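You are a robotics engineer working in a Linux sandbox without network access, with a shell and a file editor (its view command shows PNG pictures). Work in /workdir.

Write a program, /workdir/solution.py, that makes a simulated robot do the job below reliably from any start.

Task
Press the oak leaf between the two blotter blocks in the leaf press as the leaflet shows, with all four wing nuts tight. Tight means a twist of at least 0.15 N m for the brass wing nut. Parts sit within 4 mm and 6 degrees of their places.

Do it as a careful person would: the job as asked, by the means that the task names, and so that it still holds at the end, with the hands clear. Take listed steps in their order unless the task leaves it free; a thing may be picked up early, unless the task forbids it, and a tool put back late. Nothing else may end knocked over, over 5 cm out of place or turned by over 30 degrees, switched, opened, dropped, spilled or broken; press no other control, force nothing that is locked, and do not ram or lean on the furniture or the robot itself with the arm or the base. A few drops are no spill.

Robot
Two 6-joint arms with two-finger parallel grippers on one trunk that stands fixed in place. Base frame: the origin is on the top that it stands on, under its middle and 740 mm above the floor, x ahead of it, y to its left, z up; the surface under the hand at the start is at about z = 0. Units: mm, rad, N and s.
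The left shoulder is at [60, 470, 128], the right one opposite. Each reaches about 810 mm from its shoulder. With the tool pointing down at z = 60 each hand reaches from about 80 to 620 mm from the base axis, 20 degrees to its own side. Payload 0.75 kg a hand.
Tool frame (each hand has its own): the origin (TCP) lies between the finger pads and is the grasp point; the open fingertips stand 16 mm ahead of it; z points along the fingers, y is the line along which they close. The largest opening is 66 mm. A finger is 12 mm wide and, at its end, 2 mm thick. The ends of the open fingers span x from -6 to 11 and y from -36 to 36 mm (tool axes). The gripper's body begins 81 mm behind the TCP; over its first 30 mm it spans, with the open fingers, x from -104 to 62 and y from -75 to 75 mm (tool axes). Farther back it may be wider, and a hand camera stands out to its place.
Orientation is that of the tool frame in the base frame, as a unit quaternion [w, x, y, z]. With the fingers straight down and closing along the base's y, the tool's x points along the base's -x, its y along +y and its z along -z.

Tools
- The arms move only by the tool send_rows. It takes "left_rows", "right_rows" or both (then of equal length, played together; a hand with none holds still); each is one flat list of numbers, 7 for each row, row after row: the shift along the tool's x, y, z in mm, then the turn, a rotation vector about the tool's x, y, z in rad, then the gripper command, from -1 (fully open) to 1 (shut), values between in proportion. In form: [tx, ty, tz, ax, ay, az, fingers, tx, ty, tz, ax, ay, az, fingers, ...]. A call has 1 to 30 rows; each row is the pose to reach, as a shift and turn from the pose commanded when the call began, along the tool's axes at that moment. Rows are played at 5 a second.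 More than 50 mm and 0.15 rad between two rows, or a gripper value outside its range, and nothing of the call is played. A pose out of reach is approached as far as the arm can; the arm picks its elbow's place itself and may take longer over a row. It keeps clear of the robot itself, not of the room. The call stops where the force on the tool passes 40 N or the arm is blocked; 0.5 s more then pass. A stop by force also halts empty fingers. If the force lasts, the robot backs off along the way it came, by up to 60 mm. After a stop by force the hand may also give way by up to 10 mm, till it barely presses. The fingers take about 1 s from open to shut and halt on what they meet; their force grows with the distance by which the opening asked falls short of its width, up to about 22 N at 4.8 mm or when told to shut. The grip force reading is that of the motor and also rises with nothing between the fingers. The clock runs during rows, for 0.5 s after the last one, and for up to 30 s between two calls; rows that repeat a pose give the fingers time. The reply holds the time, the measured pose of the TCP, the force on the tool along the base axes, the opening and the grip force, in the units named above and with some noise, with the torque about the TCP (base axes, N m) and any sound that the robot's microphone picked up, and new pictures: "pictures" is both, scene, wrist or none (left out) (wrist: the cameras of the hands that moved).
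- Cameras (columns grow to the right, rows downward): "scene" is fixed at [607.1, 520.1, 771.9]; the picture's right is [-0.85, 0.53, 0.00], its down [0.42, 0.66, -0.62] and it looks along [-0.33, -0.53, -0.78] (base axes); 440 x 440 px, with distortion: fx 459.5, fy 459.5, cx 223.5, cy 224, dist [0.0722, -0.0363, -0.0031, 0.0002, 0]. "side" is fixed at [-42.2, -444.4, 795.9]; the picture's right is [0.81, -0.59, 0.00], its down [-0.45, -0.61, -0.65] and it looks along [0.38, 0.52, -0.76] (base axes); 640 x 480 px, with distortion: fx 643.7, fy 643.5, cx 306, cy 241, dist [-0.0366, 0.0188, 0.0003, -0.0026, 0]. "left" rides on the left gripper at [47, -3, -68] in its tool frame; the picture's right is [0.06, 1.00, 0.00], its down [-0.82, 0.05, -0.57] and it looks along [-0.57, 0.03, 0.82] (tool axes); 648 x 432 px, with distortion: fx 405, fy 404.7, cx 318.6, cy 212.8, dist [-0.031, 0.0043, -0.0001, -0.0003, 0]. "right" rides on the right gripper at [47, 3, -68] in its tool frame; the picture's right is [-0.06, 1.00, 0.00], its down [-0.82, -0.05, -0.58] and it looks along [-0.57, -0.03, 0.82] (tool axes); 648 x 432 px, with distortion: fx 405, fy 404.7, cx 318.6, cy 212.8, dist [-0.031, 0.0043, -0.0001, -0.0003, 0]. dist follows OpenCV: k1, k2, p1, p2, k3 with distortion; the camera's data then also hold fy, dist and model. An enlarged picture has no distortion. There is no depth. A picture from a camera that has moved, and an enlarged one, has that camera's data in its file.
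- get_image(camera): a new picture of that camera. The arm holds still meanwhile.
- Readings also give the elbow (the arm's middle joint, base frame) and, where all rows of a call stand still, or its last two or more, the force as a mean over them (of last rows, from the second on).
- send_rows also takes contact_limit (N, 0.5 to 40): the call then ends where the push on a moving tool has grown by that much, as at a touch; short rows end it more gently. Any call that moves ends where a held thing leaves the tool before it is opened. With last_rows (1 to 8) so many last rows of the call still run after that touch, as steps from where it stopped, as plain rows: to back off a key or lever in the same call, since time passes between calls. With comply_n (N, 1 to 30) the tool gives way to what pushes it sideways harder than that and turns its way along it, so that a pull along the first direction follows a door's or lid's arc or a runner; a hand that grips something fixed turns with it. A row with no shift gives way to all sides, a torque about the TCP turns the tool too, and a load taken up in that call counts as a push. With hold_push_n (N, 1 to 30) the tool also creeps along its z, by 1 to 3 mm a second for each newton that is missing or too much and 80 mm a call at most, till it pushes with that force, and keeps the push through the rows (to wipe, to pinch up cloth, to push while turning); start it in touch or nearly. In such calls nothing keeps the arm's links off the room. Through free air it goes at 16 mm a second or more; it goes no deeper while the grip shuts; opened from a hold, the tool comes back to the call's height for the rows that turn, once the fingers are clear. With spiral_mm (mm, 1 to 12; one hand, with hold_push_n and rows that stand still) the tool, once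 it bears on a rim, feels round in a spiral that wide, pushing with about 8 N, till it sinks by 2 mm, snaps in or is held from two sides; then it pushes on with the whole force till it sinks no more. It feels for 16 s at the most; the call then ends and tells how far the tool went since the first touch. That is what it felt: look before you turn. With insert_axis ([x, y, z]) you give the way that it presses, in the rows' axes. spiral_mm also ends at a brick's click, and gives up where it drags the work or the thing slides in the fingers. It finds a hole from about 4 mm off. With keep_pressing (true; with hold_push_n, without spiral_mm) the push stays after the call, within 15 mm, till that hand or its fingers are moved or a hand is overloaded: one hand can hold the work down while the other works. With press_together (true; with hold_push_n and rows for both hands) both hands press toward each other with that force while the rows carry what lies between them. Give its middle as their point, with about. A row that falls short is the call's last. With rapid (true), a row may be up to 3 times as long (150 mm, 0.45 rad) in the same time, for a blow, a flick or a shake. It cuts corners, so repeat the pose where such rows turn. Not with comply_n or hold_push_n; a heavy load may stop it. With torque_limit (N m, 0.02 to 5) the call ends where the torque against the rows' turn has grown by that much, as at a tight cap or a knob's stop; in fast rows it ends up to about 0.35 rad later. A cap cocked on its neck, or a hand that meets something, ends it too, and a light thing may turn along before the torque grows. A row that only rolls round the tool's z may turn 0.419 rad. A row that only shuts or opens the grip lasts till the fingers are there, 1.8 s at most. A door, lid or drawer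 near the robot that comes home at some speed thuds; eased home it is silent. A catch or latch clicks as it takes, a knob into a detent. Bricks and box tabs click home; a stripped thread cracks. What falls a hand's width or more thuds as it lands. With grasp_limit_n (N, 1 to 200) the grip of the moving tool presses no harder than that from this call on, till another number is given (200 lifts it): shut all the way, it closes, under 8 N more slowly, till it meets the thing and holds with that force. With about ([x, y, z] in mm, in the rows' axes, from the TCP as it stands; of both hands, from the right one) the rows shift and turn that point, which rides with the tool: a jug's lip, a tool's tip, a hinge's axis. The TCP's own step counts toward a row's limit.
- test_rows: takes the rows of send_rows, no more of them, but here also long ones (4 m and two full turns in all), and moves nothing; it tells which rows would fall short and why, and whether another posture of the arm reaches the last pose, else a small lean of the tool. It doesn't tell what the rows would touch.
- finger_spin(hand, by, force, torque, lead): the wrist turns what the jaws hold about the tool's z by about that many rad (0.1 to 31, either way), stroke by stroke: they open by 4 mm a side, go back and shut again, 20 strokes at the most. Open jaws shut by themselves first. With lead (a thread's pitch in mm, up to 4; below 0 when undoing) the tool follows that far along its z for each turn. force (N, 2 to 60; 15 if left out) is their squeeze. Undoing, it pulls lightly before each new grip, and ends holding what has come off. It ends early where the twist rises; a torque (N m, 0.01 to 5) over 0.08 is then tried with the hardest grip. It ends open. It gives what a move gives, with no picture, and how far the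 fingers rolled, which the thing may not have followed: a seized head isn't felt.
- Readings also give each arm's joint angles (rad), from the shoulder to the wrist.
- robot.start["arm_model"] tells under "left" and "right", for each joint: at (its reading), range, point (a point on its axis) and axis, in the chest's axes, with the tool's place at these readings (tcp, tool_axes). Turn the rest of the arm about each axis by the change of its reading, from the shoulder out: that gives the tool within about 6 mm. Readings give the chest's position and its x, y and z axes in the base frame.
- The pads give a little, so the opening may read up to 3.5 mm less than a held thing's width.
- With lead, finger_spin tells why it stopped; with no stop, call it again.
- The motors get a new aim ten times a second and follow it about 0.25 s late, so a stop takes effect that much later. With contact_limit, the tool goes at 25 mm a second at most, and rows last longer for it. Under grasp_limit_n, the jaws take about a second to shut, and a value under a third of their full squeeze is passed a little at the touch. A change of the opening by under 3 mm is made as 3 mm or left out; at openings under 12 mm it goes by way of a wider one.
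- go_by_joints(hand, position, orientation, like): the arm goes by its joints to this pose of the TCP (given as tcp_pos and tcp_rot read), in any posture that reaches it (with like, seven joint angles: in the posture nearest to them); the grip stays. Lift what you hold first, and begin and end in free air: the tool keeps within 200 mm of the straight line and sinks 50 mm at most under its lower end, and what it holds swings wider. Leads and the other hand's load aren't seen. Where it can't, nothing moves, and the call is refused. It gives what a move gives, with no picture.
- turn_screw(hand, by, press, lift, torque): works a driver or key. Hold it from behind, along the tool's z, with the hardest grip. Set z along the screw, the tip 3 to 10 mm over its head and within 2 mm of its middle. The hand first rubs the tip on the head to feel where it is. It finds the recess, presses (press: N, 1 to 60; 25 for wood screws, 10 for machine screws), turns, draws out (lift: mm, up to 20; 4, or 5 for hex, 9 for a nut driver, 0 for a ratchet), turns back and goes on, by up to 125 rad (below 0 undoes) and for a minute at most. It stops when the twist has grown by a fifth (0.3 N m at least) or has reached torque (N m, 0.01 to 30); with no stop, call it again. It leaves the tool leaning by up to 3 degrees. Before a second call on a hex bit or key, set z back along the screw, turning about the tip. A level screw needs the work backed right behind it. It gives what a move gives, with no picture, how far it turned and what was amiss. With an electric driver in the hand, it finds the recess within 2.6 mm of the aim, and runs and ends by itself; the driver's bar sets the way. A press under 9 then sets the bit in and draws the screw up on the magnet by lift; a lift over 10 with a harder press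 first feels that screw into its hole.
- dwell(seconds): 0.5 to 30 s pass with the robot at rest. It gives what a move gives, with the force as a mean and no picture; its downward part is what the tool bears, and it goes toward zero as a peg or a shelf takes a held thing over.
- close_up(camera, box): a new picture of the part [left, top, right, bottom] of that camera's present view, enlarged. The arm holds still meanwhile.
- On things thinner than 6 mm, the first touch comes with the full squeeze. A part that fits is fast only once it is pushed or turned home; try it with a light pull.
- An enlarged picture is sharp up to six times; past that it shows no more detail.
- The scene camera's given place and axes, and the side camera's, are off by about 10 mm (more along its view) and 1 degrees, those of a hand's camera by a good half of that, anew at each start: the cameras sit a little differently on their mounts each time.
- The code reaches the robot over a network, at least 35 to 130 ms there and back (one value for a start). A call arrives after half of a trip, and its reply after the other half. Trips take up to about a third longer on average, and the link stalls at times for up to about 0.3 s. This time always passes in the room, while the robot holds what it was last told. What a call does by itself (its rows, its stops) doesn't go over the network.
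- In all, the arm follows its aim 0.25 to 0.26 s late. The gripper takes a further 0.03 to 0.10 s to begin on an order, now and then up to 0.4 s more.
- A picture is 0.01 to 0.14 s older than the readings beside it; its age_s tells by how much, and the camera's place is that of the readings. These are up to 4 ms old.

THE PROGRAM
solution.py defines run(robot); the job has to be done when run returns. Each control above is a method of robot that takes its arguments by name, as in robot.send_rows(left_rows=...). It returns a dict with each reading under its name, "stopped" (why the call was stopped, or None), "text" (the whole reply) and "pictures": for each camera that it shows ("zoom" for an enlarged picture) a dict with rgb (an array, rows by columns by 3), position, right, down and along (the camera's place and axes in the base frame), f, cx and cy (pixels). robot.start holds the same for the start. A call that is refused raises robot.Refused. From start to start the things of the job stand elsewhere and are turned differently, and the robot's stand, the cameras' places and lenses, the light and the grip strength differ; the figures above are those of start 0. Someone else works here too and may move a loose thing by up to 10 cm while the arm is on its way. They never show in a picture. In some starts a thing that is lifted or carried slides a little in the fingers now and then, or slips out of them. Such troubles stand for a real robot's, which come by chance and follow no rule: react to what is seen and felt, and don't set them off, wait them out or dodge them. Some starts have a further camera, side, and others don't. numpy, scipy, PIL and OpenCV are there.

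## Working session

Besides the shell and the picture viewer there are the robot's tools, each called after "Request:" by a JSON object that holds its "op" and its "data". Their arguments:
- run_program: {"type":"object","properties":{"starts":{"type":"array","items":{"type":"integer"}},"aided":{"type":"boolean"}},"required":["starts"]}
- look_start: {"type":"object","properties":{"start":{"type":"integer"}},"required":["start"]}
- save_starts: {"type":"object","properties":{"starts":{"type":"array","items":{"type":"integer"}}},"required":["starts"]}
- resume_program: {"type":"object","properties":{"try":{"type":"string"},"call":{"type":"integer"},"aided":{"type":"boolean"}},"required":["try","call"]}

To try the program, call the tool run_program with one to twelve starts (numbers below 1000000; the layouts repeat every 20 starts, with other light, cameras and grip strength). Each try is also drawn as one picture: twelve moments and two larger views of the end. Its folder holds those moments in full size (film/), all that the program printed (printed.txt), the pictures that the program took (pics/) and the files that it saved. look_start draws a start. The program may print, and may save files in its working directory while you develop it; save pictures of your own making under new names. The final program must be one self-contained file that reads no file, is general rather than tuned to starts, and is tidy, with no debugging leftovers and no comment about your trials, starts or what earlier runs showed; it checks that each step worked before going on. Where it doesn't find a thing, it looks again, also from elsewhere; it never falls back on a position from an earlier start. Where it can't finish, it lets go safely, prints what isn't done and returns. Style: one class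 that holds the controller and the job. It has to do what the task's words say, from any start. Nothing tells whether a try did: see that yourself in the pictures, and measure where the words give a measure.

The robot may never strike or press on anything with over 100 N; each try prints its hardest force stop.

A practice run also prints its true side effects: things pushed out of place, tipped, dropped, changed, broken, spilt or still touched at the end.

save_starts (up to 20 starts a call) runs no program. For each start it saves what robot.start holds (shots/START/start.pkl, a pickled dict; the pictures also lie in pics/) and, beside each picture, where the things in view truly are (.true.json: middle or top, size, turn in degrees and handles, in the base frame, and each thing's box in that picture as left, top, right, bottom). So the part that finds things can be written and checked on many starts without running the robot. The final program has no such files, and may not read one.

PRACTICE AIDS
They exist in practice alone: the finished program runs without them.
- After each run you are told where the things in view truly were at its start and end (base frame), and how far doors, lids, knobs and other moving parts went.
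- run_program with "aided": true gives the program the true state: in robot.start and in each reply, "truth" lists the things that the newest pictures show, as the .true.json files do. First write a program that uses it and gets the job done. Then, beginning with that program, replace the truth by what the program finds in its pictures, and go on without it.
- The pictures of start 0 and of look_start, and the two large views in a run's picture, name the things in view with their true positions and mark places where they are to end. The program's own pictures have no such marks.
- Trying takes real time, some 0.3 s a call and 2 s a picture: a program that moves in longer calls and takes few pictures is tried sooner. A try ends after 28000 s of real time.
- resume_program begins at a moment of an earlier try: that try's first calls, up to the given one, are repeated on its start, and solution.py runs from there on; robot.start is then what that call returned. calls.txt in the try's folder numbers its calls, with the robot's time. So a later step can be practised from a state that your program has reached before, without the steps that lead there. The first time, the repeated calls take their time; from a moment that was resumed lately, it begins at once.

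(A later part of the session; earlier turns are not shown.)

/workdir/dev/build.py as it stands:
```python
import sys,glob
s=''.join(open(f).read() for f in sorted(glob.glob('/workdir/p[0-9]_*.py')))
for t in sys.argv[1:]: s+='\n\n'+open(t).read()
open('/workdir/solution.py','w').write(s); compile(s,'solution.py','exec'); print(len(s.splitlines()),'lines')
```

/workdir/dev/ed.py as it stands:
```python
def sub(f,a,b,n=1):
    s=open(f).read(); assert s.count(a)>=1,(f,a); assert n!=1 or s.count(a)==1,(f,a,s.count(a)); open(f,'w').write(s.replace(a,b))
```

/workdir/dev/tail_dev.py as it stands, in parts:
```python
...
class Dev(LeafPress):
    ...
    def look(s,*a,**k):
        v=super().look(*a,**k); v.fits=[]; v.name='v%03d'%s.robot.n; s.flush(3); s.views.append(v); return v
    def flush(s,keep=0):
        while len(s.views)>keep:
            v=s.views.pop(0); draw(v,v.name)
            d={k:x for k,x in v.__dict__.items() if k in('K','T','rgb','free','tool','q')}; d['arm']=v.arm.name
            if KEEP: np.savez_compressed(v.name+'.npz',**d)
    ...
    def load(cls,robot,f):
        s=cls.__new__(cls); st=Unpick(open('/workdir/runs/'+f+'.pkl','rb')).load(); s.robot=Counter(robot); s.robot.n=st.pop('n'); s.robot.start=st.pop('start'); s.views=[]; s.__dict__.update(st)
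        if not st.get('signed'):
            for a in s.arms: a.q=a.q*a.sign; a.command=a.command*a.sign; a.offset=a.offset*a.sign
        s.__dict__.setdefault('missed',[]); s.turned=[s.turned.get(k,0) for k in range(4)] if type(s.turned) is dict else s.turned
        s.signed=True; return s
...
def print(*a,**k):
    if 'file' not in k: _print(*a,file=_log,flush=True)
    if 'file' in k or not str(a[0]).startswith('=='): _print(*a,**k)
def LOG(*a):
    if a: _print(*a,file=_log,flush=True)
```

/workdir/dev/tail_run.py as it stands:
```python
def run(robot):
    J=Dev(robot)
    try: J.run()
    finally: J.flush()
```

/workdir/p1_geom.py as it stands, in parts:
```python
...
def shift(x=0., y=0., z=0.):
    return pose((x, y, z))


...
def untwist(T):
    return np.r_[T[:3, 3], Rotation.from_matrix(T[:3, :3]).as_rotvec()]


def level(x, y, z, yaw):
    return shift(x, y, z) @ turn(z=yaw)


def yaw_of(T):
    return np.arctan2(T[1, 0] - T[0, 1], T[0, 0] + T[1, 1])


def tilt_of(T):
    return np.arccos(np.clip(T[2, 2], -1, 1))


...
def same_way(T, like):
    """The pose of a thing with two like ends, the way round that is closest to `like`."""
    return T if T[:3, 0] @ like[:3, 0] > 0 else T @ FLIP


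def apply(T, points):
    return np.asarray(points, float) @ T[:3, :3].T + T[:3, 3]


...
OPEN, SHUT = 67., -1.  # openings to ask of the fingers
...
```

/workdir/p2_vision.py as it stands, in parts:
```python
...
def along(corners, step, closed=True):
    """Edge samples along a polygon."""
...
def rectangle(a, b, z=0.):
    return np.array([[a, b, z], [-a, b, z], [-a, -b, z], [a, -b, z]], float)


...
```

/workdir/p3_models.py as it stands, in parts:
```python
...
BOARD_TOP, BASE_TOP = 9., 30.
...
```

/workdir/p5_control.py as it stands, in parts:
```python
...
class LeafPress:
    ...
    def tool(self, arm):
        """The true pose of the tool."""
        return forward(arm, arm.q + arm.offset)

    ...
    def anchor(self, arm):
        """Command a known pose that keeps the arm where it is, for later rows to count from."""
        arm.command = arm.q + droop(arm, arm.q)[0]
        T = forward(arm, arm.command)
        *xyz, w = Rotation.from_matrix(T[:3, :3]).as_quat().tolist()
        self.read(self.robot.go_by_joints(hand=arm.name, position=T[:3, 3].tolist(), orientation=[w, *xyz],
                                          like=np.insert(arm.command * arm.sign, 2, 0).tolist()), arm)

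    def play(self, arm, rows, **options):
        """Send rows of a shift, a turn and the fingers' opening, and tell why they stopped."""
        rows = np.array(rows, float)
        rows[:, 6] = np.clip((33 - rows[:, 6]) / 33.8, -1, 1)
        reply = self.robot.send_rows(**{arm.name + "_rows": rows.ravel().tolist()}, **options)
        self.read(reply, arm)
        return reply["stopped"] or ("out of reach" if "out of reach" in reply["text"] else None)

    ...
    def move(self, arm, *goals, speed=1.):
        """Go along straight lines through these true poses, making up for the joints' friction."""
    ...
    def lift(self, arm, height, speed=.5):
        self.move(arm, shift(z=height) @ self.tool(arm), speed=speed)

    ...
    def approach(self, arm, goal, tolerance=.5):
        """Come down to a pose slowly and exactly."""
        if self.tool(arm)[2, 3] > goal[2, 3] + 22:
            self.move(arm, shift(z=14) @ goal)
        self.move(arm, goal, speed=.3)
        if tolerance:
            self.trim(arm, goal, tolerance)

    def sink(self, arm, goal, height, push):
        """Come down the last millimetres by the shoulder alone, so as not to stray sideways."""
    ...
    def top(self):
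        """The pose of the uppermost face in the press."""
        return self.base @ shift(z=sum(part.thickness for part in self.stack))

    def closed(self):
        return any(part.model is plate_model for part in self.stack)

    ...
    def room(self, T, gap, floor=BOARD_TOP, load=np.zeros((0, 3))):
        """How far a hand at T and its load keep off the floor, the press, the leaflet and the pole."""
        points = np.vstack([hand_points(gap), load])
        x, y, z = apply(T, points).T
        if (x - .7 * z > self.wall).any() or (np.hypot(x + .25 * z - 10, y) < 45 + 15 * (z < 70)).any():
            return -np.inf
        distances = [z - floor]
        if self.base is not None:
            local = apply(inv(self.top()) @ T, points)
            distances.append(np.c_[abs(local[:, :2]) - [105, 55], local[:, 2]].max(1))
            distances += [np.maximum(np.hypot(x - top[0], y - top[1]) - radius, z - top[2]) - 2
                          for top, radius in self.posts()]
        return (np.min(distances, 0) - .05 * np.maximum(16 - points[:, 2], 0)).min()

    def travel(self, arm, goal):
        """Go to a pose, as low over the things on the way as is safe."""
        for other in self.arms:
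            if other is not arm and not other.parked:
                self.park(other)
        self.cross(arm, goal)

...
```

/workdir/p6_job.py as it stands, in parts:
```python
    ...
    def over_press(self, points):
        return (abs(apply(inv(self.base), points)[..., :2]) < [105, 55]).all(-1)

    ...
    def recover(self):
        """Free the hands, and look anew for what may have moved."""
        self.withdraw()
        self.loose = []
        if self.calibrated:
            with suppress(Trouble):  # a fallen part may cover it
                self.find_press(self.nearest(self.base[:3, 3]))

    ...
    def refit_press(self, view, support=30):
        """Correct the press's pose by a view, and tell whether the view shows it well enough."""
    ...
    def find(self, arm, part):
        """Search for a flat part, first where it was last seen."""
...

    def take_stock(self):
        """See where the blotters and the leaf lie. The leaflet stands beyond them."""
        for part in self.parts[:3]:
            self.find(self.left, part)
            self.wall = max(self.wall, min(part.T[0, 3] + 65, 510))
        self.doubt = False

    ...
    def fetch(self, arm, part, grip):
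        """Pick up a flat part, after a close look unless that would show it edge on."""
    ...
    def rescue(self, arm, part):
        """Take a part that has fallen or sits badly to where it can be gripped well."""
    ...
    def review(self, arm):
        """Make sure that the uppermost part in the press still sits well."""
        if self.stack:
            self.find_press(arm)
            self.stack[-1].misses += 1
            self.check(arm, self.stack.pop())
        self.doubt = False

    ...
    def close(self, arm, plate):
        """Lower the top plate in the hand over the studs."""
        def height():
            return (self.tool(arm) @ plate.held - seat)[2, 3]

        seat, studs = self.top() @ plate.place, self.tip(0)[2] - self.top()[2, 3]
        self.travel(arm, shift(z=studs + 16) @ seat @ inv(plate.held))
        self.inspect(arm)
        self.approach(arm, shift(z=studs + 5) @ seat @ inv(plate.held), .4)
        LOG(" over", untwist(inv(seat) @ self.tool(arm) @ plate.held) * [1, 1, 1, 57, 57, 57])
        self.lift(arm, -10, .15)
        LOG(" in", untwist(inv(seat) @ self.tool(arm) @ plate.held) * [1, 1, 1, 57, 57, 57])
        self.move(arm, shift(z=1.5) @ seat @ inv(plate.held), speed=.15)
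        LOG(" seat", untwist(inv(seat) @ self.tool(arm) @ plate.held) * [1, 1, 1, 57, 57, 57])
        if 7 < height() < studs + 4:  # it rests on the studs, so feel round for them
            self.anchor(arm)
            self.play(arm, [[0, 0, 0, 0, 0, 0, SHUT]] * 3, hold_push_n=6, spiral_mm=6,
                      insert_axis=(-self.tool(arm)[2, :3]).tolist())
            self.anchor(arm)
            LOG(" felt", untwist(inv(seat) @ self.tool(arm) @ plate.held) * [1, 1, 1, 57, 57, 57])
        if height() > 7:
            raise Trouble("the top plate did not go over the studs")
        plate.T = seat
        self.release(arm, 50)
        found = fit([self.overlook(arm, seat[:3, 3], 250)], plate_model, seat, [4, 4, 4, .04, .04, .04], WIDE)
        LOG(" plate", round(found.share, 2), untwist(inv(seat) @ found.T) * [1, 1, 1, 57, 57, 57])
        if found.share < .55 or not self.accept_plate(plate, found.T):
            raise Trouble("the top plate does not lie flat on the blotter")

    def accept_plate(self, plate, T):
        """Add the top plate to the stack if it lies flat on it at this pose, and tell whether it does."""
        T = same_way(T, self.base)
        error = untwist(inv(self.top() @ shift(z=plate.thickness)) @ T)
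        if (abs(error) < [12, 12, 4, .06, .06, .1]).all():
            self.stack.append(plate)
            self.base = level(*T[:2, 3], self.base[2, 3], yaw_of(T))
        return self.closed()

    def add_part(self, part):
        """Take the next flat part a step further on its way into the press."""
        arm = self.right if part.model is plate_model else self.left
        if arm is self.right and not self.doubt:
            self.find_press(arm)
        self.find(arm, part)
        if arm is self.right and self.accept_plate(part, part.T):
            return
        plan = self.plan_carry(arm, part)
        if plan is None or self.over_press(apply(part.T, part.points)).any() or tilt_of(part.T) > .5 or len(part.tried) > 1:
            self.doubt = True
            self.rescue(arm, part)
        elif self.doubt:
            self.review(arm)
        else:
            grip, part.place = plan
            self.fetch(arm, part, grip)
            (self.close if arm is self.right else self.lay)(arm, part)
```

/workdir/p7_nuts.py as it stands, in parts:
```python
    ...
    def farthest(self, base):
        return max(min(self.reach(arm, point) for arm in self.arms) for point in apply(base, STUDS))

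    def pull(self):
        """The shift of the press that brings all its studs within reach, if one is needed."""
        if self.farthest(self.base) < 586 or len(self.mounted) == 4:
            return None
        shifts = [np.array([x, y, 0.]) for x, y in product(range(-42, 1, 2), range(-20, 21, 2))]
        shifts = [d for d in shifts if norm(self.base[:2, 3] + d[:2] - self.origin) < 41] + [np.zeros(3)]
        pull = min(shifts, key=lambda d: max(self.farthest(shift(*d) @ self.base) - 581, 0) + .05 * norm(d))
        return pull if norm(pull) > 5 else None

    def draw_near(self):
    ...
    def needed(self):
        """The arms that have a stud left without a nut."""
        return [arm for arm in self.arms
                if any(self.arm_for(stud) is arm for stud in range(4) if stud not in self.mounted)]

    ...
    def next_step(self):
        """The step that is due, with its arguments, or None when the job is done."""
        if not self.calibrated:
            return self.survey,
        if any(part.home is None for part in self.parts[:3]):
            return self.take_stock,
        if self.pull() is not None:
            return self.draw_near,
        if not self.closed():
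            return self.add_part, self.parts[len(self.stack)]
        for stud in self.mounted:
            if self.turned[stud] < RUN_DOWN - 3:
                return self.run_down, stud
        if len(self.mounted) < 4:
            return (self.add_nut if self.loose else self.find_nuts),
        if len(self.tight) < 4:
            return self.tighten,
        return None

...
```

```bash
cd /workdir; python3 - <<'E'
import sys; sys.path.insert(0,'dev')
from ed import sub
sub('p5_control.py','< 45 + 15 * (z < 70)).any()','< 58).any()')
sub('p6_job.py','''        self.approach(arm, shift(z=studs + 5) @ seat @ inv(plate.held), .4)
        LOG(" over", untwist(inv(seat) @ self.tool(arm) @ plate.held) * [1, 1, 1, 57, 57, 57])
        self.lift(arm, -10, .15)
        LOG(" in", untwist(inv(seat) @ self.tool(arm) @ plate.held) * [1, 1, 1, 57, 57, 57])
        self.move(arm, shift(z=1.5) @ seat @ inv(plate.held), speed=.15)
        LOG(" seat", untwist(inv(seat) @ self.tool(arm) @ plate.held) * [1, 1, 1, 57, 57, 57])
        if 7 < height() < studs + 4:  # it rests on the studs, so feel round for them
            self.anchor(arm)
            self.play(arm, [[0, 0, 0, 0, 0, 0, SHUT]] * 3, hold_push_n=6, spiral_mm=6,
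''','''        self.sink(arm, shift(z=studs) @ seat @ inv(plate.held), 8, 10)
        LOG(" in", untwist(inv(seat) @ self.tool(arm) @ plate.held) * [1, 1, 1, 57, 57, 57])
        if height() < studs - 5.5:
            self.move(arm, shift(z=1.5) @ seat @ inv(plate.held), speed=.15)
        LOG(" seat", untwist(inv(seat) @ self.tool(arm) @ plate.held) * [1, 1, 1, 57, 57, 57])
        if 7 < height() < studs + 4:  # it rests on the studs, so feel round for them
            self.anchor(arm)
            self.play(arm, [[0, 0, 0, 0, 0, 0, SHUT]] * 3, hold_push_n=3, spiral_mm=6,
''')
sub('p6_job.py','''        """See where the blotters and the leaf lie. The leaflet stands beyond them."""
        for part in self.parts[:3]:
            self.find(self.left, part)
''','''        """See where the flat parts lie. The leaflet stands beyond them."""
        for part in self.parts:
            self.find(self.arm_by(part), part)
''')
sub('p6_job.py','''    def take_stock(self):''','''    def arm_by(self, part):
        """The arm on whose side a flat part is laid out."""
        return self.right if part.model is plate_model else self.left

    def take_stock(self):''')
sub('p6_job.py','''        arm = self.right if part.model is plate_model else self.left
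        if arm is''','''        arm = self.arm_by(part)
        if arm is''')
sub('p6_job.py','''        if plan is None or self.over_press(apply(part.T, part.points)).any() or tilt_of(part.T) > .5 or len(part.tried) > 1:''',
'''        on_press = self.over_press(apply(part.T, part.points)).any() and norm((part.T - part.home)[:2, 3]) > 12
        if plan is None or on_press or tilt_of(part.T) > .5 or len(part.tried) > 1:''')
sub('p7_nuts.py','''    def pull(self):
        """The shift of the press that brings all its studs within reach, if one is needed."""
        if self.farthest(self.base) < 586 or len(self.mounted) == 4:
            return None
        shifts = [np.array([x, y, 0.]) for x, y in product(range(-42, 1, 2), range(-20, 21, 2))]
        shifts = [d for d in shifts if norm(self.base[:2, 3] + d[:2] - self.origin) < 41] + [np.zeros(3)]
        pull = min(shifts, key=lambda d: max(self.farthest(shift(*d) @ self.base) - 581, 0) + .05 * norm(d))
        return pull if norm(pull) > 5 else None
''','''    def may_stand(self, base):
        """Whether the press at this pose is near where it stood and clear of the parts beside it."""
        rim = apply(base, along(rectangle(105, 55), 5)[:, :3])
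        return norm(base[:2, 3] - self.origin) < 41 and all(
            (abs(apply(inv(part.T), rim)) - part.points.max(0))[:, :2].max(1).min() > 10
            for part in self.parts[len(self.stack):])

    def pull(self):
        """The shift of the press that brings all its studs within reach, if one is needed."""
        if self.farthest(self.base) < (591 if self.stack else 585) or len(self.mounted) == 4:
            return None
        shifts = [np.array([x, y, 0.]) for x, y in product(range(-42, 1, 2), range(-20, 21, 2))]
        shifts = [d for d in shifts if self.may_stand(shift(*d) @ self.base)] + [np.zeros(3)]
        pull = min(shifts, key=lambda d: max(self.farthest(shift(*d) @ self.base) - 579, 0) + .05 * norm(d))
        return pull if norm(pull) > 7 else None
''')
sub('p7_nuts.py','for part in self.parts[:3]):','for part in self.parts):')
E
cat dev/tail_a.py | head -30; for r in 054_start44 057_start66 057_start75 057_start60; do grep -m1 "top plate'\]" runs/$r/log.txt; done
```

```text
def run(robot):
    J=Dev.load(robot,'054_start44/c163')
    try: series(J,[(r,p) for r in (0,1.5,2.5) for p in (4,1) for _ in range(5)])
    finally: J.flush()
== add_part ['top plate'] call 122 t 226 real 263 cpu 41
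== add_part ['top plate'] call 260 t 455 real 611 cpu 87
== add_part ['top plate'] call 149 t 251 real 363 cpu 33
== add_part ['top plate'] call 222 t 411 real 593 cpu 66
```

```bash
cd /workdir; cat > dev/tail_a.py <<'E'
def run(robot):
    f={226:'054_start44/c122',455:'057_start66/c260',251:'057_start75/c149'}
    J=Dev.load(robot,f[min(f,key=lambda t:abs(t-robot.start['time']))])
    global LOG
    def LOG(*a):
        if a and str(a[0]).strip() in('hover','in','seat','felt','plate','check'): print(*a)
    p=J.parts[3]
    try:
        for k in range(4):
            try:
                while not J.closed(): J.add_part(p)
                J.stack.pop(); J.find(J.right,p); J.rescue(J.right,p); J.parts[2].misses=0; J.review(J.right)
            except Trouble as t:
                print(t); J.recover(); J.stack=J.parts[:3]; J.doubt=False
    finally: J.flush()
E
python3 dev/build.py dev/tail_dev.py dev/tail_a.py
```

```text
1900 lines
```

Request:
{"op": "resume_program", "data": {"try": "054_start44", "call": 122}}

```text
start 44: the program ran to its end; ended at 630 s after 263 calls; force stops 0; side effects: none; picture: runs/058_start44/film.png
truly, at the start (base frame, mm): leaf press base middle [297.0, 29.0, 40.0], turned 25.0 degrees; blotter block middle [210.0, 220.0, 26.0], turned -90.0 degrees; blotter block middle [390.0, 220.0, 26.0], turned -90.0 degrees; orange oak leaf middle [300.0, 225.0, 22.0], turned -90.0 degrees; press top plate middle [230.0, -255.0, 43.0], turned -90.0 degrees; brass wing nut middle [335.0, -215.0, 20.0], turned -90.0 degrees; brass wing nut middle [405.0, -215.0, 20.0], turned -90.0 degrees; brass wing nut middle [335.0, -295.0, 20.0], turned -90.0 degrees; brass wing nut middle [405.0, -295.0, 20.0], turned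 -90.0 degrees; press parts board middle [305.0, -15.0, 11.0], turned -90.0 degrees; leaf press leaflet middle [561.0, 5.0, 133.0], turned -89.0 degrees
truly, at the end (base frame, mm): leaf press base middle [297.0, 30.0, 40.0], turned 25.0 degrees; blotter block middle [295.0, 30.0, 44.0], turned 25.0 degrees; blotter block middle [296.0, 29.0, 34.0], turned 25.0 degrees; orange oak leaf middle [292.0, 27.0, 39.0], turned 25.0 degrees; press top plate middle [230.0, -254.0, 43.0], turned -90.0 degrees; brass wing nut middle [335.0, -215.0, 20.0], turned -90.0 degrees; brass wing nut middle [405.0, -215.0, 20.0], turned -90.0 degrees; brass wing nut middle [335.0, -295.0, 20.0], turned -90.0 degrees; brass wing nut middle [405.0, -295.0, 20.0], turned -90.0 degrees; press parts board middle [305.0, -15.0, 11.0], turned -90.0 degrees; striped runner middle [341.0, 480.0, 15.0], its own corners [[341.0, 455.0, 1.0], [194.0, 528.0, 25.0], [211.0, 397.0, 1.0], [498.0, 448.0, 1.0]], 25% lying open; leaf press leaflet middle [561.0, 5.0, 133.0], turned -89.0 degrees
 hover [-1.23 -0.02 -5.74 -0.29 -0.76  0.29]
 in [-0.67 -0.9  13.49 -0.6   0.39 -0.1 ]
 seat [-1.38  0.54  0.8  -0.02  0.38  0.  ]
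 plate 0.75 [-0.84  0.78  0.15  0.5  -0.17 -0.25]
 check 1.0 [ 1.02 -1.35  0.09 -0.04]
 hover [ 0.37  0.16 -7.38 -0.14 -0.25  0.04]
 in [-1.39 -0.62  9.95 -1.08  1.08 -0.01]
 seat [-0.77  0.19  0.45 -0.32  0.32  0.13]
 plate 0.74 [-0.5   0.05  0.99  0.72  0.03 -0.28]
 check 1.0 [ 1.13 -1.28  0.05 -0.13]
 hover [-2.39 -0.5  -8.55 -0.2  -0.81  0.04]
 in [-0.47 -0.6  10.69 -1.08  0.88  0.11]
 seat [-1.13  0.27  0.96 -0.02  0.29 -0.07]
 plate 0.75 [-0.72  0.15  0.89  0.77 -0.04 -0.44]
 check 1.0 [ 1.62 -1.3   0.19 -0.15]
 hover [-2.03  0.15 -6.76 -0.37 -0.95  0.1 ]
 in [ 0.99 -0.14 20.71 -0.2  -0.35  0.02]
 seat [ 0.99 -0.14 20.71 -0.2  -0.35  0.02]
 felt [-0.44  0.4   0.02 -0.75  0.83 -0.01]
 plate 0.68 [ 1.03  0.74  0.88  0.68 -0.05 -0.09]
 check 1.0 [ 1.85 -0.95 -0.38 -0.03]
```

Request:
{"op": "resume_program", "data": {"try": "057_start66", "call": 260}}

```text
start 66: the program ran to its end; ended at 885 s after 275 calls; force stops 0; side effects: none; picture: runs/059_start66/film.png
truly, at the start (base frame, mm): leaf press base middle [245.0, -1.0, 40.0], turned 31.0 degrees; blotter block middle [210.0, 220.0, 26.0], turned -90.0 degrees; blotter block middle [390.0, 220.0, 26.0], turned -90.0 degrees; orange oak leaf middle [300.0, 225.0, 22.0], turned -90.0 degrees; press top plate middle [230.0, -255.0, 43.0], turned -90.0 degrees; brass wing nut middle [345.0, -225.0, 15.0], turned 96.0 degrees; brass wing nut middle [416.0, -207.0, 16.0], turned -70.0 degrees; brass wing nut middle [335.0, -295.0, 20.0], turned -90.0 degrees; brass wing nut middle [414.0, -280.0, 16.0], turned -104.0 degrees; press parts board middle [305.0, -15.0, 11.0], turned -90.0 degrees; leaf press leaflet middle [564.0, -4.0, 133.0], turned -91.0 degrees
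truly, at the end (base frame, mm): leaf press base middle [245.0, -1.0, 40.0], turned 31.0 degrees; blotter block middle [244.0, -3.0, 44.0], turned -149.0 degrees; blotter block middle [243.0, -1.0, 34.0], turned -149.0 degrees; orange oak leaf middle [250.0, 2.0, 39.0], turned -150.0 degrees; press top plate middle [231.0, -253.0, 43.0], turned -90.0 degrees; brass wing nut middle [345.0, -225.0, 15.0], turned 95.0 degrees; brass wing nut middle [416.0, -207.0, 16.0], turned -70.0 degrees; brass wing nut middle [335.0, -295.0, 20.0], turned -90.0 degrees; brass wing nut middle [414.0, -280.0, 16.0], turned -104.0 degrees; press parts board middle [305.0, -15.0, 11.0], turned -90.0 degrees; leaf press leaflet middle [564.0, -4.0, 133.0], turned -91.0 degrees
 hover [-0.6  -0.25 -6.96 -0.37 -0.95 -0.01]
 in [-1.05 -2.73 17.02 -0.7   0.67 -0.53]
 seat [-1.05 -2.73 17.02 -0.7   0.67 -0.53]
 felt [ 0.06 -2.77  0.93 -0.32 -0.14 -0.85]
 plate 0.8 [-0.6  -1.06  0.68  0.89 -0.32  0.06]
 check 0.78 [-3.93 -1.44  0.08 -0.33]
the upper blotter does not sit in its place
 hover [-0.03 -0.03 -8.17 -0.3  -0.82 -0.09]
 in [ 0.22 -0.16 20.13 -0.49  0.12  0.22]
 seat [ 0.22 -0.16 20.13 -0.49  0.12  0.22]
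 felt [-1.42 -2.2  -3.02  0.12  0.31  0.77]
 plate 0.8 [ 0.32 -1.7   0.68  0.97 -0.28  0.01]
 check 1.0 [-1.71 -1.29 -0.11  0.16]
 hover [ 0.28 -0.02 -5.8  -0.35 -0.45  0.04]
 in [ 0.49  0.42 21.59  0.01  0.01 -0.14]
 seat [ 0.49  0.42 21.59  0.01  0.01 -0.14]
 felt [-2.12 -1.42 -0.3  -0.   -0.09 -0.17]
 plate 0.78 [-0.14 -1.08  2.3   0.92 -0.24 -0.28]
 check 1.0 [-2.13 -0.94 -0.33  0.3 ]
 hover [-0.12 -0.08 -6.36 -0.37 -0.84 -0.01]
 in [-0.86  0.01  9.79 -0.8   0.81 -0.16]
 seat [-0.98  0.61  1.78 -0.13  0.26 -0.06]
 plate 0.77 [ 1.98  1.    1.76  0.04 -0.34 -0.27]
 check 1.0 [-2.37 -0.92 -0.3   0.13]
the upper blotter does not sit in its place
```

Request:
{"op": "resume_program", "data": {"try": "057_start75", "call": 149}}

```text
start 75: the program ran to its end; ended at 605 s after 221 calls; force stops 0; side effects: none; picture: runs/060_start75/film.png
truly, at the start (base frame, mm): leaf press base middle [347.0, 24.0, 40.0], turned -11.0 degrees; blotter block middle [261.0, 298.0, 26.0], turned -90.0 degrees; blotter block middle [441.0, 297.0, 26.0], turned -90.0 degrees; orange oak leaf middle [351.0, 302.0, 22.0], turned -90.0 degrees; press top plate middle [278.0, -177.0, 43.0], turned -90.0 degrees; brass wing nut middle [366.0, -133.0, 16.0], turned -11.0 degrees; brass wing nut middle [454.0, -138.0, 20.0], turned -90.0 degrees; brass wing nut middle [383.0, -218.0, 20.0], turned -90.0 degrees; brass wing nut middle [453.0, -218.0, 20.0], turned -90.0 degrees; press parts board middle [355.0, 62.0, 11.0], turned -90.0 degrees; leaf press leaflet middle [620.0, 100.0, 133.0], turned -89.0 degrees
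truly, at the end (base frame, mm): leaf press base middle [322.0, 25.0, 40.0], turned -10.0 degrees; blotter block middle [322.0, 26.0, 34.0], turned -10.0 degrees; blotter block middle [323.0, 26.0, 44.0], turned -9.0 degrees; orange oak leaf middle [317.0, 27.0, 39.0], turned -10.0 degrees; press top plate middle [281.0, -177.0, 43.0], turned -91.0 degrees; brass wing nut middle [366.0, -133.0, 16.0], turned -11.0 degrees; brass wing nut middle [454.0, -138.0, 20.0], turned -90.0 degrees; brass wing nut middle [383.0, -218.0, 20.0], turned -90.0 degrees; brass wing nut middle [453.0, -218.0, 20.0], turned -90.0 degrees; press parts board middle [355.0, 62.0, 11.0], turned -90.0 degrees; striped runner middle [391.0, 530.0, 15.0], its own corners [[391.0, 505.0, 1.0], [244.0, 578.0, 25.0], [261.0, 447.0, 1.0], [548.0, 498.0, 1.0]], 25% lying open; leaf press leaflet middle [620.0, 100.0, 133.0], turned -89.0 degrees
 hover [-1.27 -1.19 -6.92  0.3  -0.96  0.12]
 in [-1.82 -0.46 22.22  0.11  0.28 -0.48]
 seat [-1.82 -0.46 22.22  0.11  0.28 -0.48]
 felt [-2.09  1.84 -6.44  1.27  0.41  1.39]
 plate 0.74 [-1.21 -0.41 -1.14  0.15 -0.8  -0.08]
 check 1.0 [ 0.13 -0.75 -1.37  0.37]
 hover [-4.37 -0.24 -8.32  0.27 -0.72 -0.07]
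 in [-0.88 -1.15 22.4   0.33  0.06 -0.2 ]
 seat [-0.88 -1.15 22.4   0.33  0.06 -0.2 ]
 felt [-1.86 -0.86 15.93  0.14 -0.23 -0.04]
the top plate did not go over the studs
the right arm was stopped: stopped in row 3 (right hand): the held thing left the tool; the commanded pose is now the measured one
 hover [-1.3   0.01 -7.61 -0.29 -0.77  0.15]
 in [-0.08 -0.47 21.71 -0.19 -0.29 -0.1 ]
 seat [-0.08 -0.47 21.71 -0.19 -0.29 -0.1 ]
 felt [-0.24  2.06 -2.    2.33 -0.37  1.33]
 plate 0.73 [-0.15 -0.69 -1.35  0.22 -0.74  0.1 ]
 check 1.0 [-0.9  -1.11 -1.06  1.05]
```

```bash
cd /workdir; python3 - <<'E'
import sys; sys.path.insert(0,'dev')
from ed import sub
sub('p6_job.py','''            grip, part.place = plan
            self.fetch(arm, part, grip)
''','''            grip, part.place = plan
            if arm is self.right:  # the plate will hide the studs, so measure them now, in the same posture
                self.travel(arm, shift(z=70) @ self.top() @ part.place @ grip.T)
                self.refit_press(self.look(arm))
            self.fetch(arm, part, grip)
''')
E
sed -i "s/in('hover','in','seat','felt','plate','check')/in('press','in','felt','check')/" dev/tail_a.py; python3 dev/build.py dev/tail_dev.py dev/tail_a.py
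```

```text
1903 lines
```

Request:
{"op": "resume_program", "data": {"try": "057_start66", "call": 260}}

```text
start 66: the program ran to its end; ended at 797 s after 219 calls; force stops 0; side effects: none; picture: runs/061_start66/film.png
truly, at the start (base frame, mm): leaf press base middle [245.0, -1.0, 40.0], turned 31.0 degrees; blotter block middle [210.0, 220.0, 26.0], turned -90.0 degrees; blotter block middle [390.0, 220.0, 26.0], turned -90.0 degrees; orange oak leaf middle [300.0, 225.0, 22.0], turned -90.0 degrees; press top plate middle [230.0, -255.0, 43.0], turned -90.0 degrees; brass wing nut middle [345.0, -225.0, 15.0], turned 96.0 degrees; brass wing nut middle [416.0, -207.0, 16.0], turned -70.0 degrees; brass wing nut middle [335.0, -295.0, 20.0], turned -90.0 degrees; brass wing nut middle [414.0, -280.0, 16.0], turned -104.0 degrees; press parts board middle [305.0, -15.0, 11.0], turned -90.0 degrees; leaf press leaflet middle [564.0, -4.0, 133.0], turned -91.0 degrees
truly, at the end (base frame, mm): leaf press base middle [245.0, -1.0, 40.0], turned 31.0 degrees; blotter block middle [244.0, -2.0, 44.0], turned -149.0 degrees; blotter block middle [243.0, -2.0, 34.0], turned -149.0 degrees; press top plate middle [231.0, -253.0, 43.0], turned -90.0 degrees; brass wing nut middle [345.0, -225.0, 15.0], turned 96.0 degrees; brass wing nut middle [416.0, -207.0, 16.0], turned -70.0 degrees; brass wing nut middle [335.0, -295.0, 20.0], turned -90.0 degrees; brass wing nut middle [414.0, -280.0, 16.0], turned -104.0 degrees; press parts board middle [305.0, -15.0, 11.0], turned -90.0 degrees; striped runner middle [341.0, 480.0, 15.0], its own corners [[341.0, 455.0, 1.0], [194.0, 528.0, 25.0], [211.0, 397.0, 1.0], [498.0, 448.0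, 1.0]], 25% lying open; leaf press leaflet middle [564.0, -4.0, 133.0], turned -91.0 degrees
 press 0.97 122 [-1.98 -0.04 -2.2   0.2 ]
 in [-0.19 -0.39 11.24 -1.16  0.74  0.09]
 press 0.97 236 [-0.09  0.03 -0.02  0.  ]
 check 1.0 [-2.31 -0.08 -0.45  0.01]
 press 0.97 123 [-0.56 -0.11 -0.47 -0.07]
the right arm was stopped: stopped in row 4 (right hand): the held thing left the tool; the commanded pose is now the measured one
 press 0.97 123 [-1.89  0.18 -2.27  0.19]
 in [-1.42 -0.46 11.24 -0.83  0.95 -0.21]
 press 0.97 235 [-0.07  0.03  0.05  0.  ]
 check 1.0 [-2.01 -0.13 -0.48 -0.01]
 press 0.97 124 [-0.49  0.15 -0.11 -0.09]
 in [-0.4  -0.47 12.42 -0.94  0.51 -0.33]
 press 0.98 237 [ 0.07  0.05  0.02 -0.01]
 check 1.0 [-1.75 -0.03 -0.44 -0.13]
```

Request:
{"op": "resume_program", "data": {"try": "057_start75", "call": 149}}

```text
start 75: the program ran to its end; ended at 682 s after 280 calls; force stops 0; side effects: none; picture: runs/062_start75/film.png
truly, at the start (base frame, mm): leaf press base middle [347.0, 24.0, 40.0], turned -11.0 degrees; blotter block middle [261.0, 298.0, 26.0], turned -90.0 degrees; blotter block middle [441.0, 297.0, 26.0], turned -90.0 degrees; orange oak leaf middle [351.0, 302.0, 22.0], turned -90.0 degrees; press top plate middle [278.0, -177.0, 43.0], turned -90.0 degrees; brass wing nut middle [366.0, -133.0, 16.0], turned -11.0 degrees; brass wing nut middle [454.0, -138.0, 20.0], turned -90.0 degrees; brass wing nut middle [383.0, -218.0, 20.0], turned -90.0 degrees; brass wing nut middle [453.0, -218.0, 20.0], turned -90.0 degrees; press parts board middle [355.0, 62.0, 11.0], turned -90.0 degrees; leaf press leaflet middle [620.0, 100.0, 133.0], turned -89.0 degrees
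truly, at the end (base frame, mm): leaf press base middle [320.0, 23.0, 40.0], turned -10.0 degrees; blotter block middle [320.0, 24.0, 34.0], turned -10.0 degrees; blotter block middle [321.0, 24.0, 44.0], turned -10.0 degrees; press top plate middle [281.0, -177.0, 43.0], turned -91.0 degrees; brass wing nut middle [366.0, -133.0, 16.0], turned -11.0 degrees; brass wing nut middle [454.0, -138.0, 20.0], turned -90.0 degrees; brass wing nut middle [383.0, -218.0, 20.0], turned -90.0 degrees; brass wing nut middle [453.0, -218.0, 20.0], turned -90.0 degrees; press parts board middle [355.0, 62.0, 11.0], turned -90.0 degrees; striped runner middle [391.0, 530.0, 15.0], its own corners [[391.0, 505.0, 1.0], [244.0, 578.0, 25.0], [261.0, 447.0, 1.0], [548.0, 498.0, 1.0]], 25% lying open; leaf press leaflet middle [620.0, 100.0, 133.0], turned -89.0 degrees
 press 0.97 121 [-0.16  1.42 -1.97 -0.01]
 in [ 0.56  1.03 11.97  1.13 -0.31 -0.31]
 press 0.97 168 [ 0.13  0.04 -0.   -0.02]
 check 0.99 [ 0.69 -1.3  -1.1  -0.29]
 press 0.97 116 [ 0.44  1.22 -2.43 -0.01]
 in [-1.93 -0.97 23.96 -0.21  0.19 -0.02]
 felt [-1.18  0.83  1.09  1.02  0.12  0.91]
 press 0.97 164 [-0.12  0.07 -0.06 -0.03]
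 check 1.0 [ 0.11 -1.28 -1.    0.4 ]
 press 0.97 120 [ 0.02  1.43 -2.28  0.  ]
 in [-0.96  0.79 11.25  0.84  0.    0.25]
 press 0.98 168 [-0.14  0.06  0.09  0.01]
 check 1.0 [ 0.17 -0.66 -1.22  0.4 ]
 press 0.96 118 [ 0.23  1.03 -2.32 -0.12]
 in [-1.37  1.34 13.16  0.9   0.06  0.2 ]
 press 0.98 168 [ 0.09  0.    0.06 -0.01]
 check 0.99 [-0.47 -0.68 -1.21  0.37]
```

```bash
cd /workdir; python3 - <<'E'
import sys; sys.path.insert(0,'dev')
from ed import sub
sub('p6_job.py','''        T = same_way(T, self.base)
        error = untwist(inv(self.top() @ shift(z=plate.thickness)) @ T)
        if (abs(error) < [12, 12, 4, .06, .06, .1]).all():
            self.stack.append(plate)
            self.base = level(*T[:2, 3], self.base[2, 3], yaw_of(T))
''','''        T, height = same_way(T, self.base), BASE_TOP + sum(part.thickness for part in self.parts)
        error = untwist(inv(level(*self.base[:2, 3], height, yaw_of(self.base))) @ T)
        if (abs(error) < [12, 12, 4, .06, .06, .1]).all():
            self.stack.append(plate)
            self.base = level(*T[:2, 3], BASE_TOP, yaw_of(T))
''')
E
python3 dev/build.py dev/tail_dev.py dev/tail_run.py
```

```text
1892 lines
```

Request:
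{"op": "run_program", "data": {"starts": [80,86,95,64,76,77,68,69]}}

```text
start 80: the program ran to its end; ended at 1697 s after 1299 calls; force stops 0; side effects: none; picture: runs/063_start80/film.png
truly, at the start (base frame, mm): leaf press base middle [333.0, 8.0, 40.0], turned 13.0 degrees; blotter block middle [268.0, 281.0, 26.0], turned -91.0 degrees; blotter block middle [448.0, 279.0, 26.0], turned -91.0 degrees; orange oak leaf middle [358.0, 285.0, 22.0], turned -91.0 degrees; press top plate middle [283.0, -194.0, 43.0], turned -91.0 degrees; brass wing nut middle [388.0, -155.0, 20.0], turned -91.0 degrees; brass wing nut middle [458.0, -156.0, 20.0], turned -91.0 degrees; brass wing nut middle [387.0, -235.0, 20.0], turned -91.0 degrees; brass wing nut middle [457.0, -236.0, 20.0], turned -91.0 degrees; press parts board middle [360.0, 45.0, 11.0], turned -91.0 degrees; leaf press leaflet middle [618.0, 46.0, 133.0], turned -90.0 degrees
truly, at the end (base frame, mm): leaf press base middle [303.0, -12.0, 40.0], turned 7.0 degrees; blotter block middle [303.0, -11.0, 33.0], turned 7.0 degrees; blotter block middle [303.0, -13.0, 44.0], turned 6.0 degrees; orange oak leaf middle [308.0, -12.0, 39.0], turned -173.0 degrees; press top plate middle [303.0, -13.0, 72.0], turned -174.0 degrees; brass wing nut middle [387.0, 37.0, 73.0], turned 165.0 degrees; brass wing nut middle [396.0, -41.0, 73.0], turned 74.0 degrees; brass wing nut middle [219.0, -61.0, 73.0], turned 89.0 degrees; brass wing nut middle [210.0, 17.0, 73.0], turned 111.0 degrees; striped runner middle [391.0, 530.0, 15.0], its own corners [[391.0, 505.0, 1.0], [244.0, 578.0, 25.0], [261.0, 447.0, 1.0], [548.0, 498.0, 1.0]], 25% lying open; press parts board middle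 [360.0, 45.0, 11.0], turned -91.0 degrees
The leaf is pressed.

start 86: the program ran to its end; ended at 1884 s after 1406 calls; force stops 0; side effects: none; picture: runs/063_start86/film.png
truly, at the start (base frame, mm): leaf press base middle [245.0, -1.0, 40.0], turned 31.0 degrees; blotter block middle [210.0, 220.0, 26.0], turned -90.0 degrees; blotter block middle [390.0, 220.0, 26.0], turned -90.0 degrees; orange oak leaf middle [300.0, 225.0, 22.0], turned -90.0 degrees; press top plate middle [230.0, -255.0, 43.0], turned -90.0 degrees; brass wing nut middle [345.0, -225.0, 15.0], turned 95.0 degrees; brass wing nut middle [416.0, -207.0, 16.0], turned -70.0 degrees; brass wing nut middle [335.0, -295.0, 20.0], turned -90.0 degrees; brass wing nut middle [414.0, -280.0, 16.0], turned -104.0 degrees; press parts board middle [305.0, -15.0, 11.0], turned -90.0 degrees; leaf press leaflet middle [564.0, -5.0, 133.0], turned -91.0 degrees
truly, at the end (base frame, mm): leaf press base middle [245.0, 0.0, 40.0], turned 30.0 degrees; blotter block middle [245.0, -2.0, 44.0], turned -150.0 degrees; blotter block middle [245.0, -1.0, 33.0], turned -150.0 degrees; orange oak leaf middle [249.0, 1.0, 39.0], turned -150.0 degrees; press top plate middle [246.0, -1.0, 72.0], turned -150.0 degrees; brass wing nut middle [342.0, 10.0, 73.0], turned -59.0 degrees; brass wing nut middle [149.0, -11.0, 73.0], turned -62.0 degrees; brass wing nut middle [188.0, -79.0, 73.0], turned 82.0 degrees; brass wing nut middle [303.0, 78.0, 73.0], turned -28.0 degrees; striped runner middle [341.0, 479.0, 15.0], its own corners [[341.0, 455.0, 1.0], [194.0, 528.0, 25.0], [211.0, 397.0, 1.0], [498.0, 447.0, 1.0]], 25% lying open; press parts board middle [305.0,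 -15.0, 11.0], turned -90.0 degrees
The leaf is pressed.

start 95: the program ran to its end; ended at 1921 s after 1407 calls; force stops 0; side effects: none; picture: runs/063_start95/film.png
truly, at the start (base frame, mm): leaf press base middle [347.0, 24.0, 40.0], turned -11.0 degrees; blotter block middle [261.0, 298.0, 26.0], turned -90.0 degrees; blotter block middle [441.0, 296.0, 26.0], turned -90.0 degrees; orange oak leaf middle [352.0, 302.0, 22.0], turned -90.0 degrees; press top plate middle [278.0, -177.0, 43.0], turned -90.0 degrees; brass wing nut middle [366.0, -133.0, 16.0], turned -11.0 degrees; brass wing nut middle [454.0, -139.0, 20.0], turned -90.0 degrees; brass wing nut middle [383.0, -218.0, 20.0], turned -90.0 degrees; brass wing nut middle [453.0, -219.0, 20.0], turned -90.0 degrees; press parts board middle [355.0, 62.0, 11.0], turned -90.0 degrees; leaf press leaflet middle [620.0, 100.0, 133.0], turned -89.0 degrees
truly, at the end (base frame, mm): leaf press base middle [316.0, 28.0, 40.0], turned -13.0 degrees; blotter block middle [316.0, 28.0, 33.0], turned -13.0 degrees; blotter block middle [318.0, 30.0, 44.0], turned -12.0 degrees; orange oak leaf middle [312.0, 29.0, 39.0], turned -12.0 degrees; press top plate middle [316.0, 29.0, 72.0], turned -13.0 degrees; brass wing nut middle [412.0, 46.0, 73.0], turned 159.0 degrees; brass wing nut middle [395.0, -30.0, 73.0], turned 79.0 degrees; brass wing nut middle [238.0, 85.0, 73.0], turned -30.0 degrees; brass wing nut middle [221.0, 9.0, 73.0], turned 98.0 degrees; striped runner middle [391.0, 529.0, 15.0], its own corners [[391.0, 505.0, 1.0], [244.0, 578.0, 25.0], [261.0, 447.0, 1.0], [548.0, 497.0, 1.0]], 25% lying open; press parts board middle [355.0, 62.0, 11.0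], turned -90.0 degrees; leaf press leaflet middle [620.0, 100.0, 133.0], turned -89.0 degrees
The leaf is pressed.

start 64: the program ran to its end; ended at 1725 s after 1232 calls; force stops 0; side effects: none; picture: runs/063_start64/film.png
truly, at the start (base frame, mm): leaf press base middle [297.0, 29.0, 40.0], turned 25.0 degrees; blotter block middle [210.0, 220.0, 26.0], turned -90.0 degrees; blotter block middle [390.0, 220.0, 26.0], turned -90.0 degrees; orange oak leaf middle [300.0, 225.0, 22.0], turned -90.0 degrees; press top plate middle [230.0, -255.0, 43.0], turned -90.0 degrees; brass wing nut middle [335.0, -215.0, 20.0], turned -90.0 degrees; brass wing nut middle [405.0, -215.0, 20.0], turned -90.0 degrees; brass wing nut middle [335.0, -295.0, 20.0], turned -90.0 degrees; brass wing nut middle [405.0, -295.0, 20.0], turned -90.0 degrees; press parts board middle [305.0, -15.0, 11.0], turned -90.0 degrees; leaf press leaflet middle [561.0, 4.0, 133.0], turned -89.0 degrees
truly, at the end (base frame, mm): leaf press base middle [296.0, 29.0, 40.0], turned 24.0 degrees; blotter block middle [297.0, 30.0, 44.0], turned 24.0 degrees; blotter block middle [295.0, 30.0, 33.0], turned 23.0 degrees; orange oak leaf middle [292.0, 29.0, 39.0], turned 23.0 degrees; press top plate middle [296.0, 30.0, 72.0], turned -156.0 degrees; brass wing nut middle [231.0, -42.0, 73.0], turned 106.0 degrees; brass wing nut middle [394.0, 29.0, 73.0], turned 160.0 degrees; brass wing nut middle [199.0, 29.0, 73.0], turned 93.0 degrees; brass wing nut middle [362.0, 101.0, 73.0], turned 144.0 degrees; striped runner middle [341.0, 479.0, 15.0], its own corners [[341.0, 455.0, 1.0], [194.0, 528.0, 25.0], [211.0, 397.0, 1.0], [498.0, 447.0, 1.0]], 25%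 lying open; press parts board middle [305.0, -15.0, 11.0], turned -90.0 degrees
The leaf is pressed.

start 76: the program ran to its end; ended at 1936 s after 1513 calls; force stops 0; side effects: none; picture: runs/063_start76/film.png
truly, at the start (base frame, mm): leaf press base middle [335.0, 10.0, 40.0], turned -9.0 degrees; blotter block middle [257.0, 277.0, 26.0], turned -89.0 degrees; blotter block middle [437.0, 280.0, 26.0], turned -89.0 degrees; orange oak leaf middle [347.0, 284.0, 22.0], turned -89.0 degrees; press top plate middle [284.0, -197.0, 43.0], turned -89.0 degrees; brass wing nut middle [388.0, -156.0, 20.0], turned -89.0 degrees; brass wing nut middle [458.0, -155.0, 20.0], turned -89.0 degrees; brass wing nut middle [367.0, -221.0, 16.0], turned 36.0 degrees; brass wing nut middle [459.0, -235.0, 20.0], turned -89.0 degrees; press parts board middle [356.0, 44.0, 11.0], turned -89.0 degrees; leaf press leaflet middle [625.0, 35.0, 133.0], turned -90.0 degrees
truly, at the end (base frame, mm): leaf press base middle [324.0, 20.0, 40.0], turned -10.0 degrees; blotter block middle [324.0, 21.0, 33.0], turned -11.0 degrees; blotter block middle [325.0, 21.0, 44.0], turned -11.0 degrees; orange oak leaf middle [320.0, 21.0, 39.0], turned -11.0 degrees; press top plate middle [325.0, 21.0, 72.0], turned -10.0 degrees; brass wing nut middle [244.0, 75.0, 73.0], turned -36.0 degrees; brass wing nut middle [230.0, -2.0, 73.0], turned 90.0 degrees; brass wing nut middle [419.0, 43.0, 73.0], turned 156.0 degrees; brass wing nut middle [405.0, -34.0, 73.0], turned 68.0 degrees; striped runner middle [391.0, 529.0, 15.0], its own corners [[391.0, 505.0, 1.0], [244.0, 578.0, 25.0], [261.0, 447.0, 1.0], [548.0, 497.0, 1.0]], 25% lying open;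 press parts board middle [356.0, 44.0, 11.0], turned -89.0 degrees
The leaf is pressed.

start 77: the program ran to its end; ended at 2107 s after 1585 calls; force stops 0; side effects: none; picture: runs/063_start77/film.png
truly, at the start (base frame, mm): leaf press base middle [320.0, 14.0, 40.0], turned -176.0 degrees; blotter block middle [257.0, 270.0, 26.0], turned -90.0 degrees; blotter block middle [437.0, 270.0, 26.0], turned -90.0 degrees; orange oak leaf middle [347.0, 275.0, 22.0], turned -90.0 degrees; press top plate middle [279.0, -205.0, 43.0], turned -90.0 degrees; brass wing nut middle [384.0, -165.0, 20.0], turned -90.0 degrees; brass wing nut middle [454.0, -165.0, 20.0], turned -90.0 degrees; brass wing nut middle [385.0, -245.0, 20.0], turned -90.0 degrees; brass wing nut middle [455.0, -245.0, 20.0], turned -90.0 degrees; press parts board middle [353.0, 35.0, 11.0], turned -90.0 degrees; leaf press leaflet middle [612.0, 10.0, 133.0], turned -89.0 degrees
truly, at the end (base frame, mm): leaf press base middle [304.0, 13.0, 40.0], turned 179.0 degrees; blotter block middle [303.0, 14.0, 33.0], turned -1.0 degrees; blotter block middle [304.0, 13.0, 44.0], turned -1.0 degrees; orange oak leaf middle [300.0, 13.0, 39.0], turned -1.0 degrees; press top plate middle [304.0, 14.0, 72.0], turned 179.0 degrees; brass wing nut middle [216.0, 53.0, 73.0], turned 66.0 degrees; brass wing nut middle [392.0, -28.0, 73.0], turned 88.0 degrees; brass wing nut middle [394.0, 50.0, 73.0], turned -73.0 degrees; brass wing nut middle [214.0, -25.0, 73.0], turned 107.0 degrees; striped runner middle [391.0, 529.0, 15.0], its own corners [[391.0, 505.0, 1.0], [244.0, 578.0, 25.0], [261.0, 447.0, 1.0], [548.0, 497.0, 1.0]], 25% lying open; press parts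 board middle [353.0, 35.0, 11.0], turned -90.0 degrees
Trying again: the hand was stopped at a wing nut
Trying again: a wing nut is not where it was
Trying again: the hand was stopped at a wing nut
The leaf is pressed.

start 68: the program ran to its end; ended at 1778 s after 1314 calls; force stops 0; side effects: none; picture: runs/063_start68/film.png
truly, at the start (base frame, mm): leaf press base middle [291.0, 26.0, 40.0], turned 1.0 degrees; blotter block middle [217.0, 320.0, 26.0], turned -92.0 degrees; blotter block middle [397.0, 313.0, 26.0], turned -92.0 degrees; orange oak leaf middle [307.0, 322.0, 22.0], turned -92.0 degrees; press top plate middle [218.0, -155.0, 43.0], turned -92.0 degrees; brass wing nut middle [325.0, -120.0, 20.0], turned -92.0 degrees; brass wing nut middle [394.0, -122.0, 20.0], turned -92.0 degrees; brass wing nut middle [321.0, -199.0, 20.0], turned -92.0 degrees; brass wing nut middle [400.0, -204.0, 16.0], turned -92.0 degrees; press parts board middle [302.0, 82.0, 11.0], turned -92.0 degrees; leaf press leaflet middle [575.0, 85.0, 133.0], turned -90.0 degrees
truly, at the end (base frame, mm): leaf press base middle [289.0, 27.0, 40.0], turned -1.0 degrees; blotter block middle [289.0, 27.0, 33.0], turned -1.0 degrees; blotter block middle [289.0, 27.0, 44.0], turned -1.0 degrees; orange oak leaf middle [284.0, 27.0, 39.0], turned -1.0 degrees; press top plate middle [289.0, 28.0, 72.0], turned 179.0 degrees; brass wing nut middle [378.0, -14.0, 73.0], turned 83.0 degrees; brass wing nut middle [200.0, -11.0, 73.0], turned 111.0 degrees; brass wing nut middle [201.0, 67.0, 73.0], turned 85.0 degrees; brass wing nut middle [379.0, 64.0, 73.0], turned 137.0 degrees; striped runner middle [341.0, 579.0, 15.0], its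 own corners [[341.0, 555.0, 1.0], [194.0, 628.0, 25.0], [211.0, 497.0, 1.0], [498.0, 547.0, 1.0]], 25% lying open; press parts board middle [302.0, 82.0, 11.0], turned -92.0 degrees; leaf press leaflet middle [575.0, 85.0, 133.0], turned -90.0 degrees
The leaf is pressed.

start 69: the program ran to its end; ended at 1670 s after 1228 calls; force stops 0; side effects: none; picture: runs/063_start69/film.png
truly, at the start (base frame, mm): leaf press base middle [255.0, 85.0, 40.0], turned -90.0 degrees; blotter block middle [210.0, 320.0, 26.0], turned -90.0 degrees; blotter block middle [390.0, 320.0, 26.0], turned -90.0 degrees; orange oak leaf middle [300.0, 325.0, 22.0], turned -90.0 degrees; press top plate middle [230.0, -155.0, 43.0], turned -90.0 degrees; brass wing nut middle [335.0, -115.0, 20.0], turned -90.0 degrees; brass wing nut middle [405.0, -115.0, 20.0], turned -90.0 degrees; brass wing nut middle [335.0, -195.0, 20.0], turned -90.0 degrees; brass wing nut middle [423.0, -216.0, 16.0], turned -118.0 degrees; press parts board middle [305.0, 85.0, 11.0], turned -90.0 degrees; leaf press leaflet middle [566.0, 109.0, 133.0], turned -91.0 degrees
truly, at the end (base frame, mm): leaf press base middle [257.0, 86.0, 40.0], turned -92.0 degrees; blotter block middle [257.0, 87.0, 44.0], turned -92.0 degrees; blotter block middle [259.0, 87.0, 33.0], turned -93.0 degrees; orange oak leaf middle [258.0, 91.0, 39.0], turned -92.0 degrees; press top plate middle [258.0, 86.0, 72.0], turned -92.0 degrees; brass wing nut middle [293.0, -4.0, 73.0], turned 91.0 degrees; brass wing nut middle [221.0, 176.0, 73.0], turned 144.0 degrees; brass wing nut middle [215.0, -2.0, 73.0], turned 88.0 degrees; brass wing nut middle [299.0, 173.0, 73.0], turned 161.0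 degrees; striped runner middle [341.0, 579.0, 15.0], its own corners [[341.0, 555.0, 1.0], [194.0, 628.0, 25.0], [211.0, 497.0, 1.0], [498.0, 547.0, 1.0]], 25% lying open; press parts board middle [305.0, 85.0, 11.0], turned -90.0 degrees; leaf press leaflet middle [566.0, 109.0, 133.0], turned -91.0 degrees
The leaf is pressed.
```

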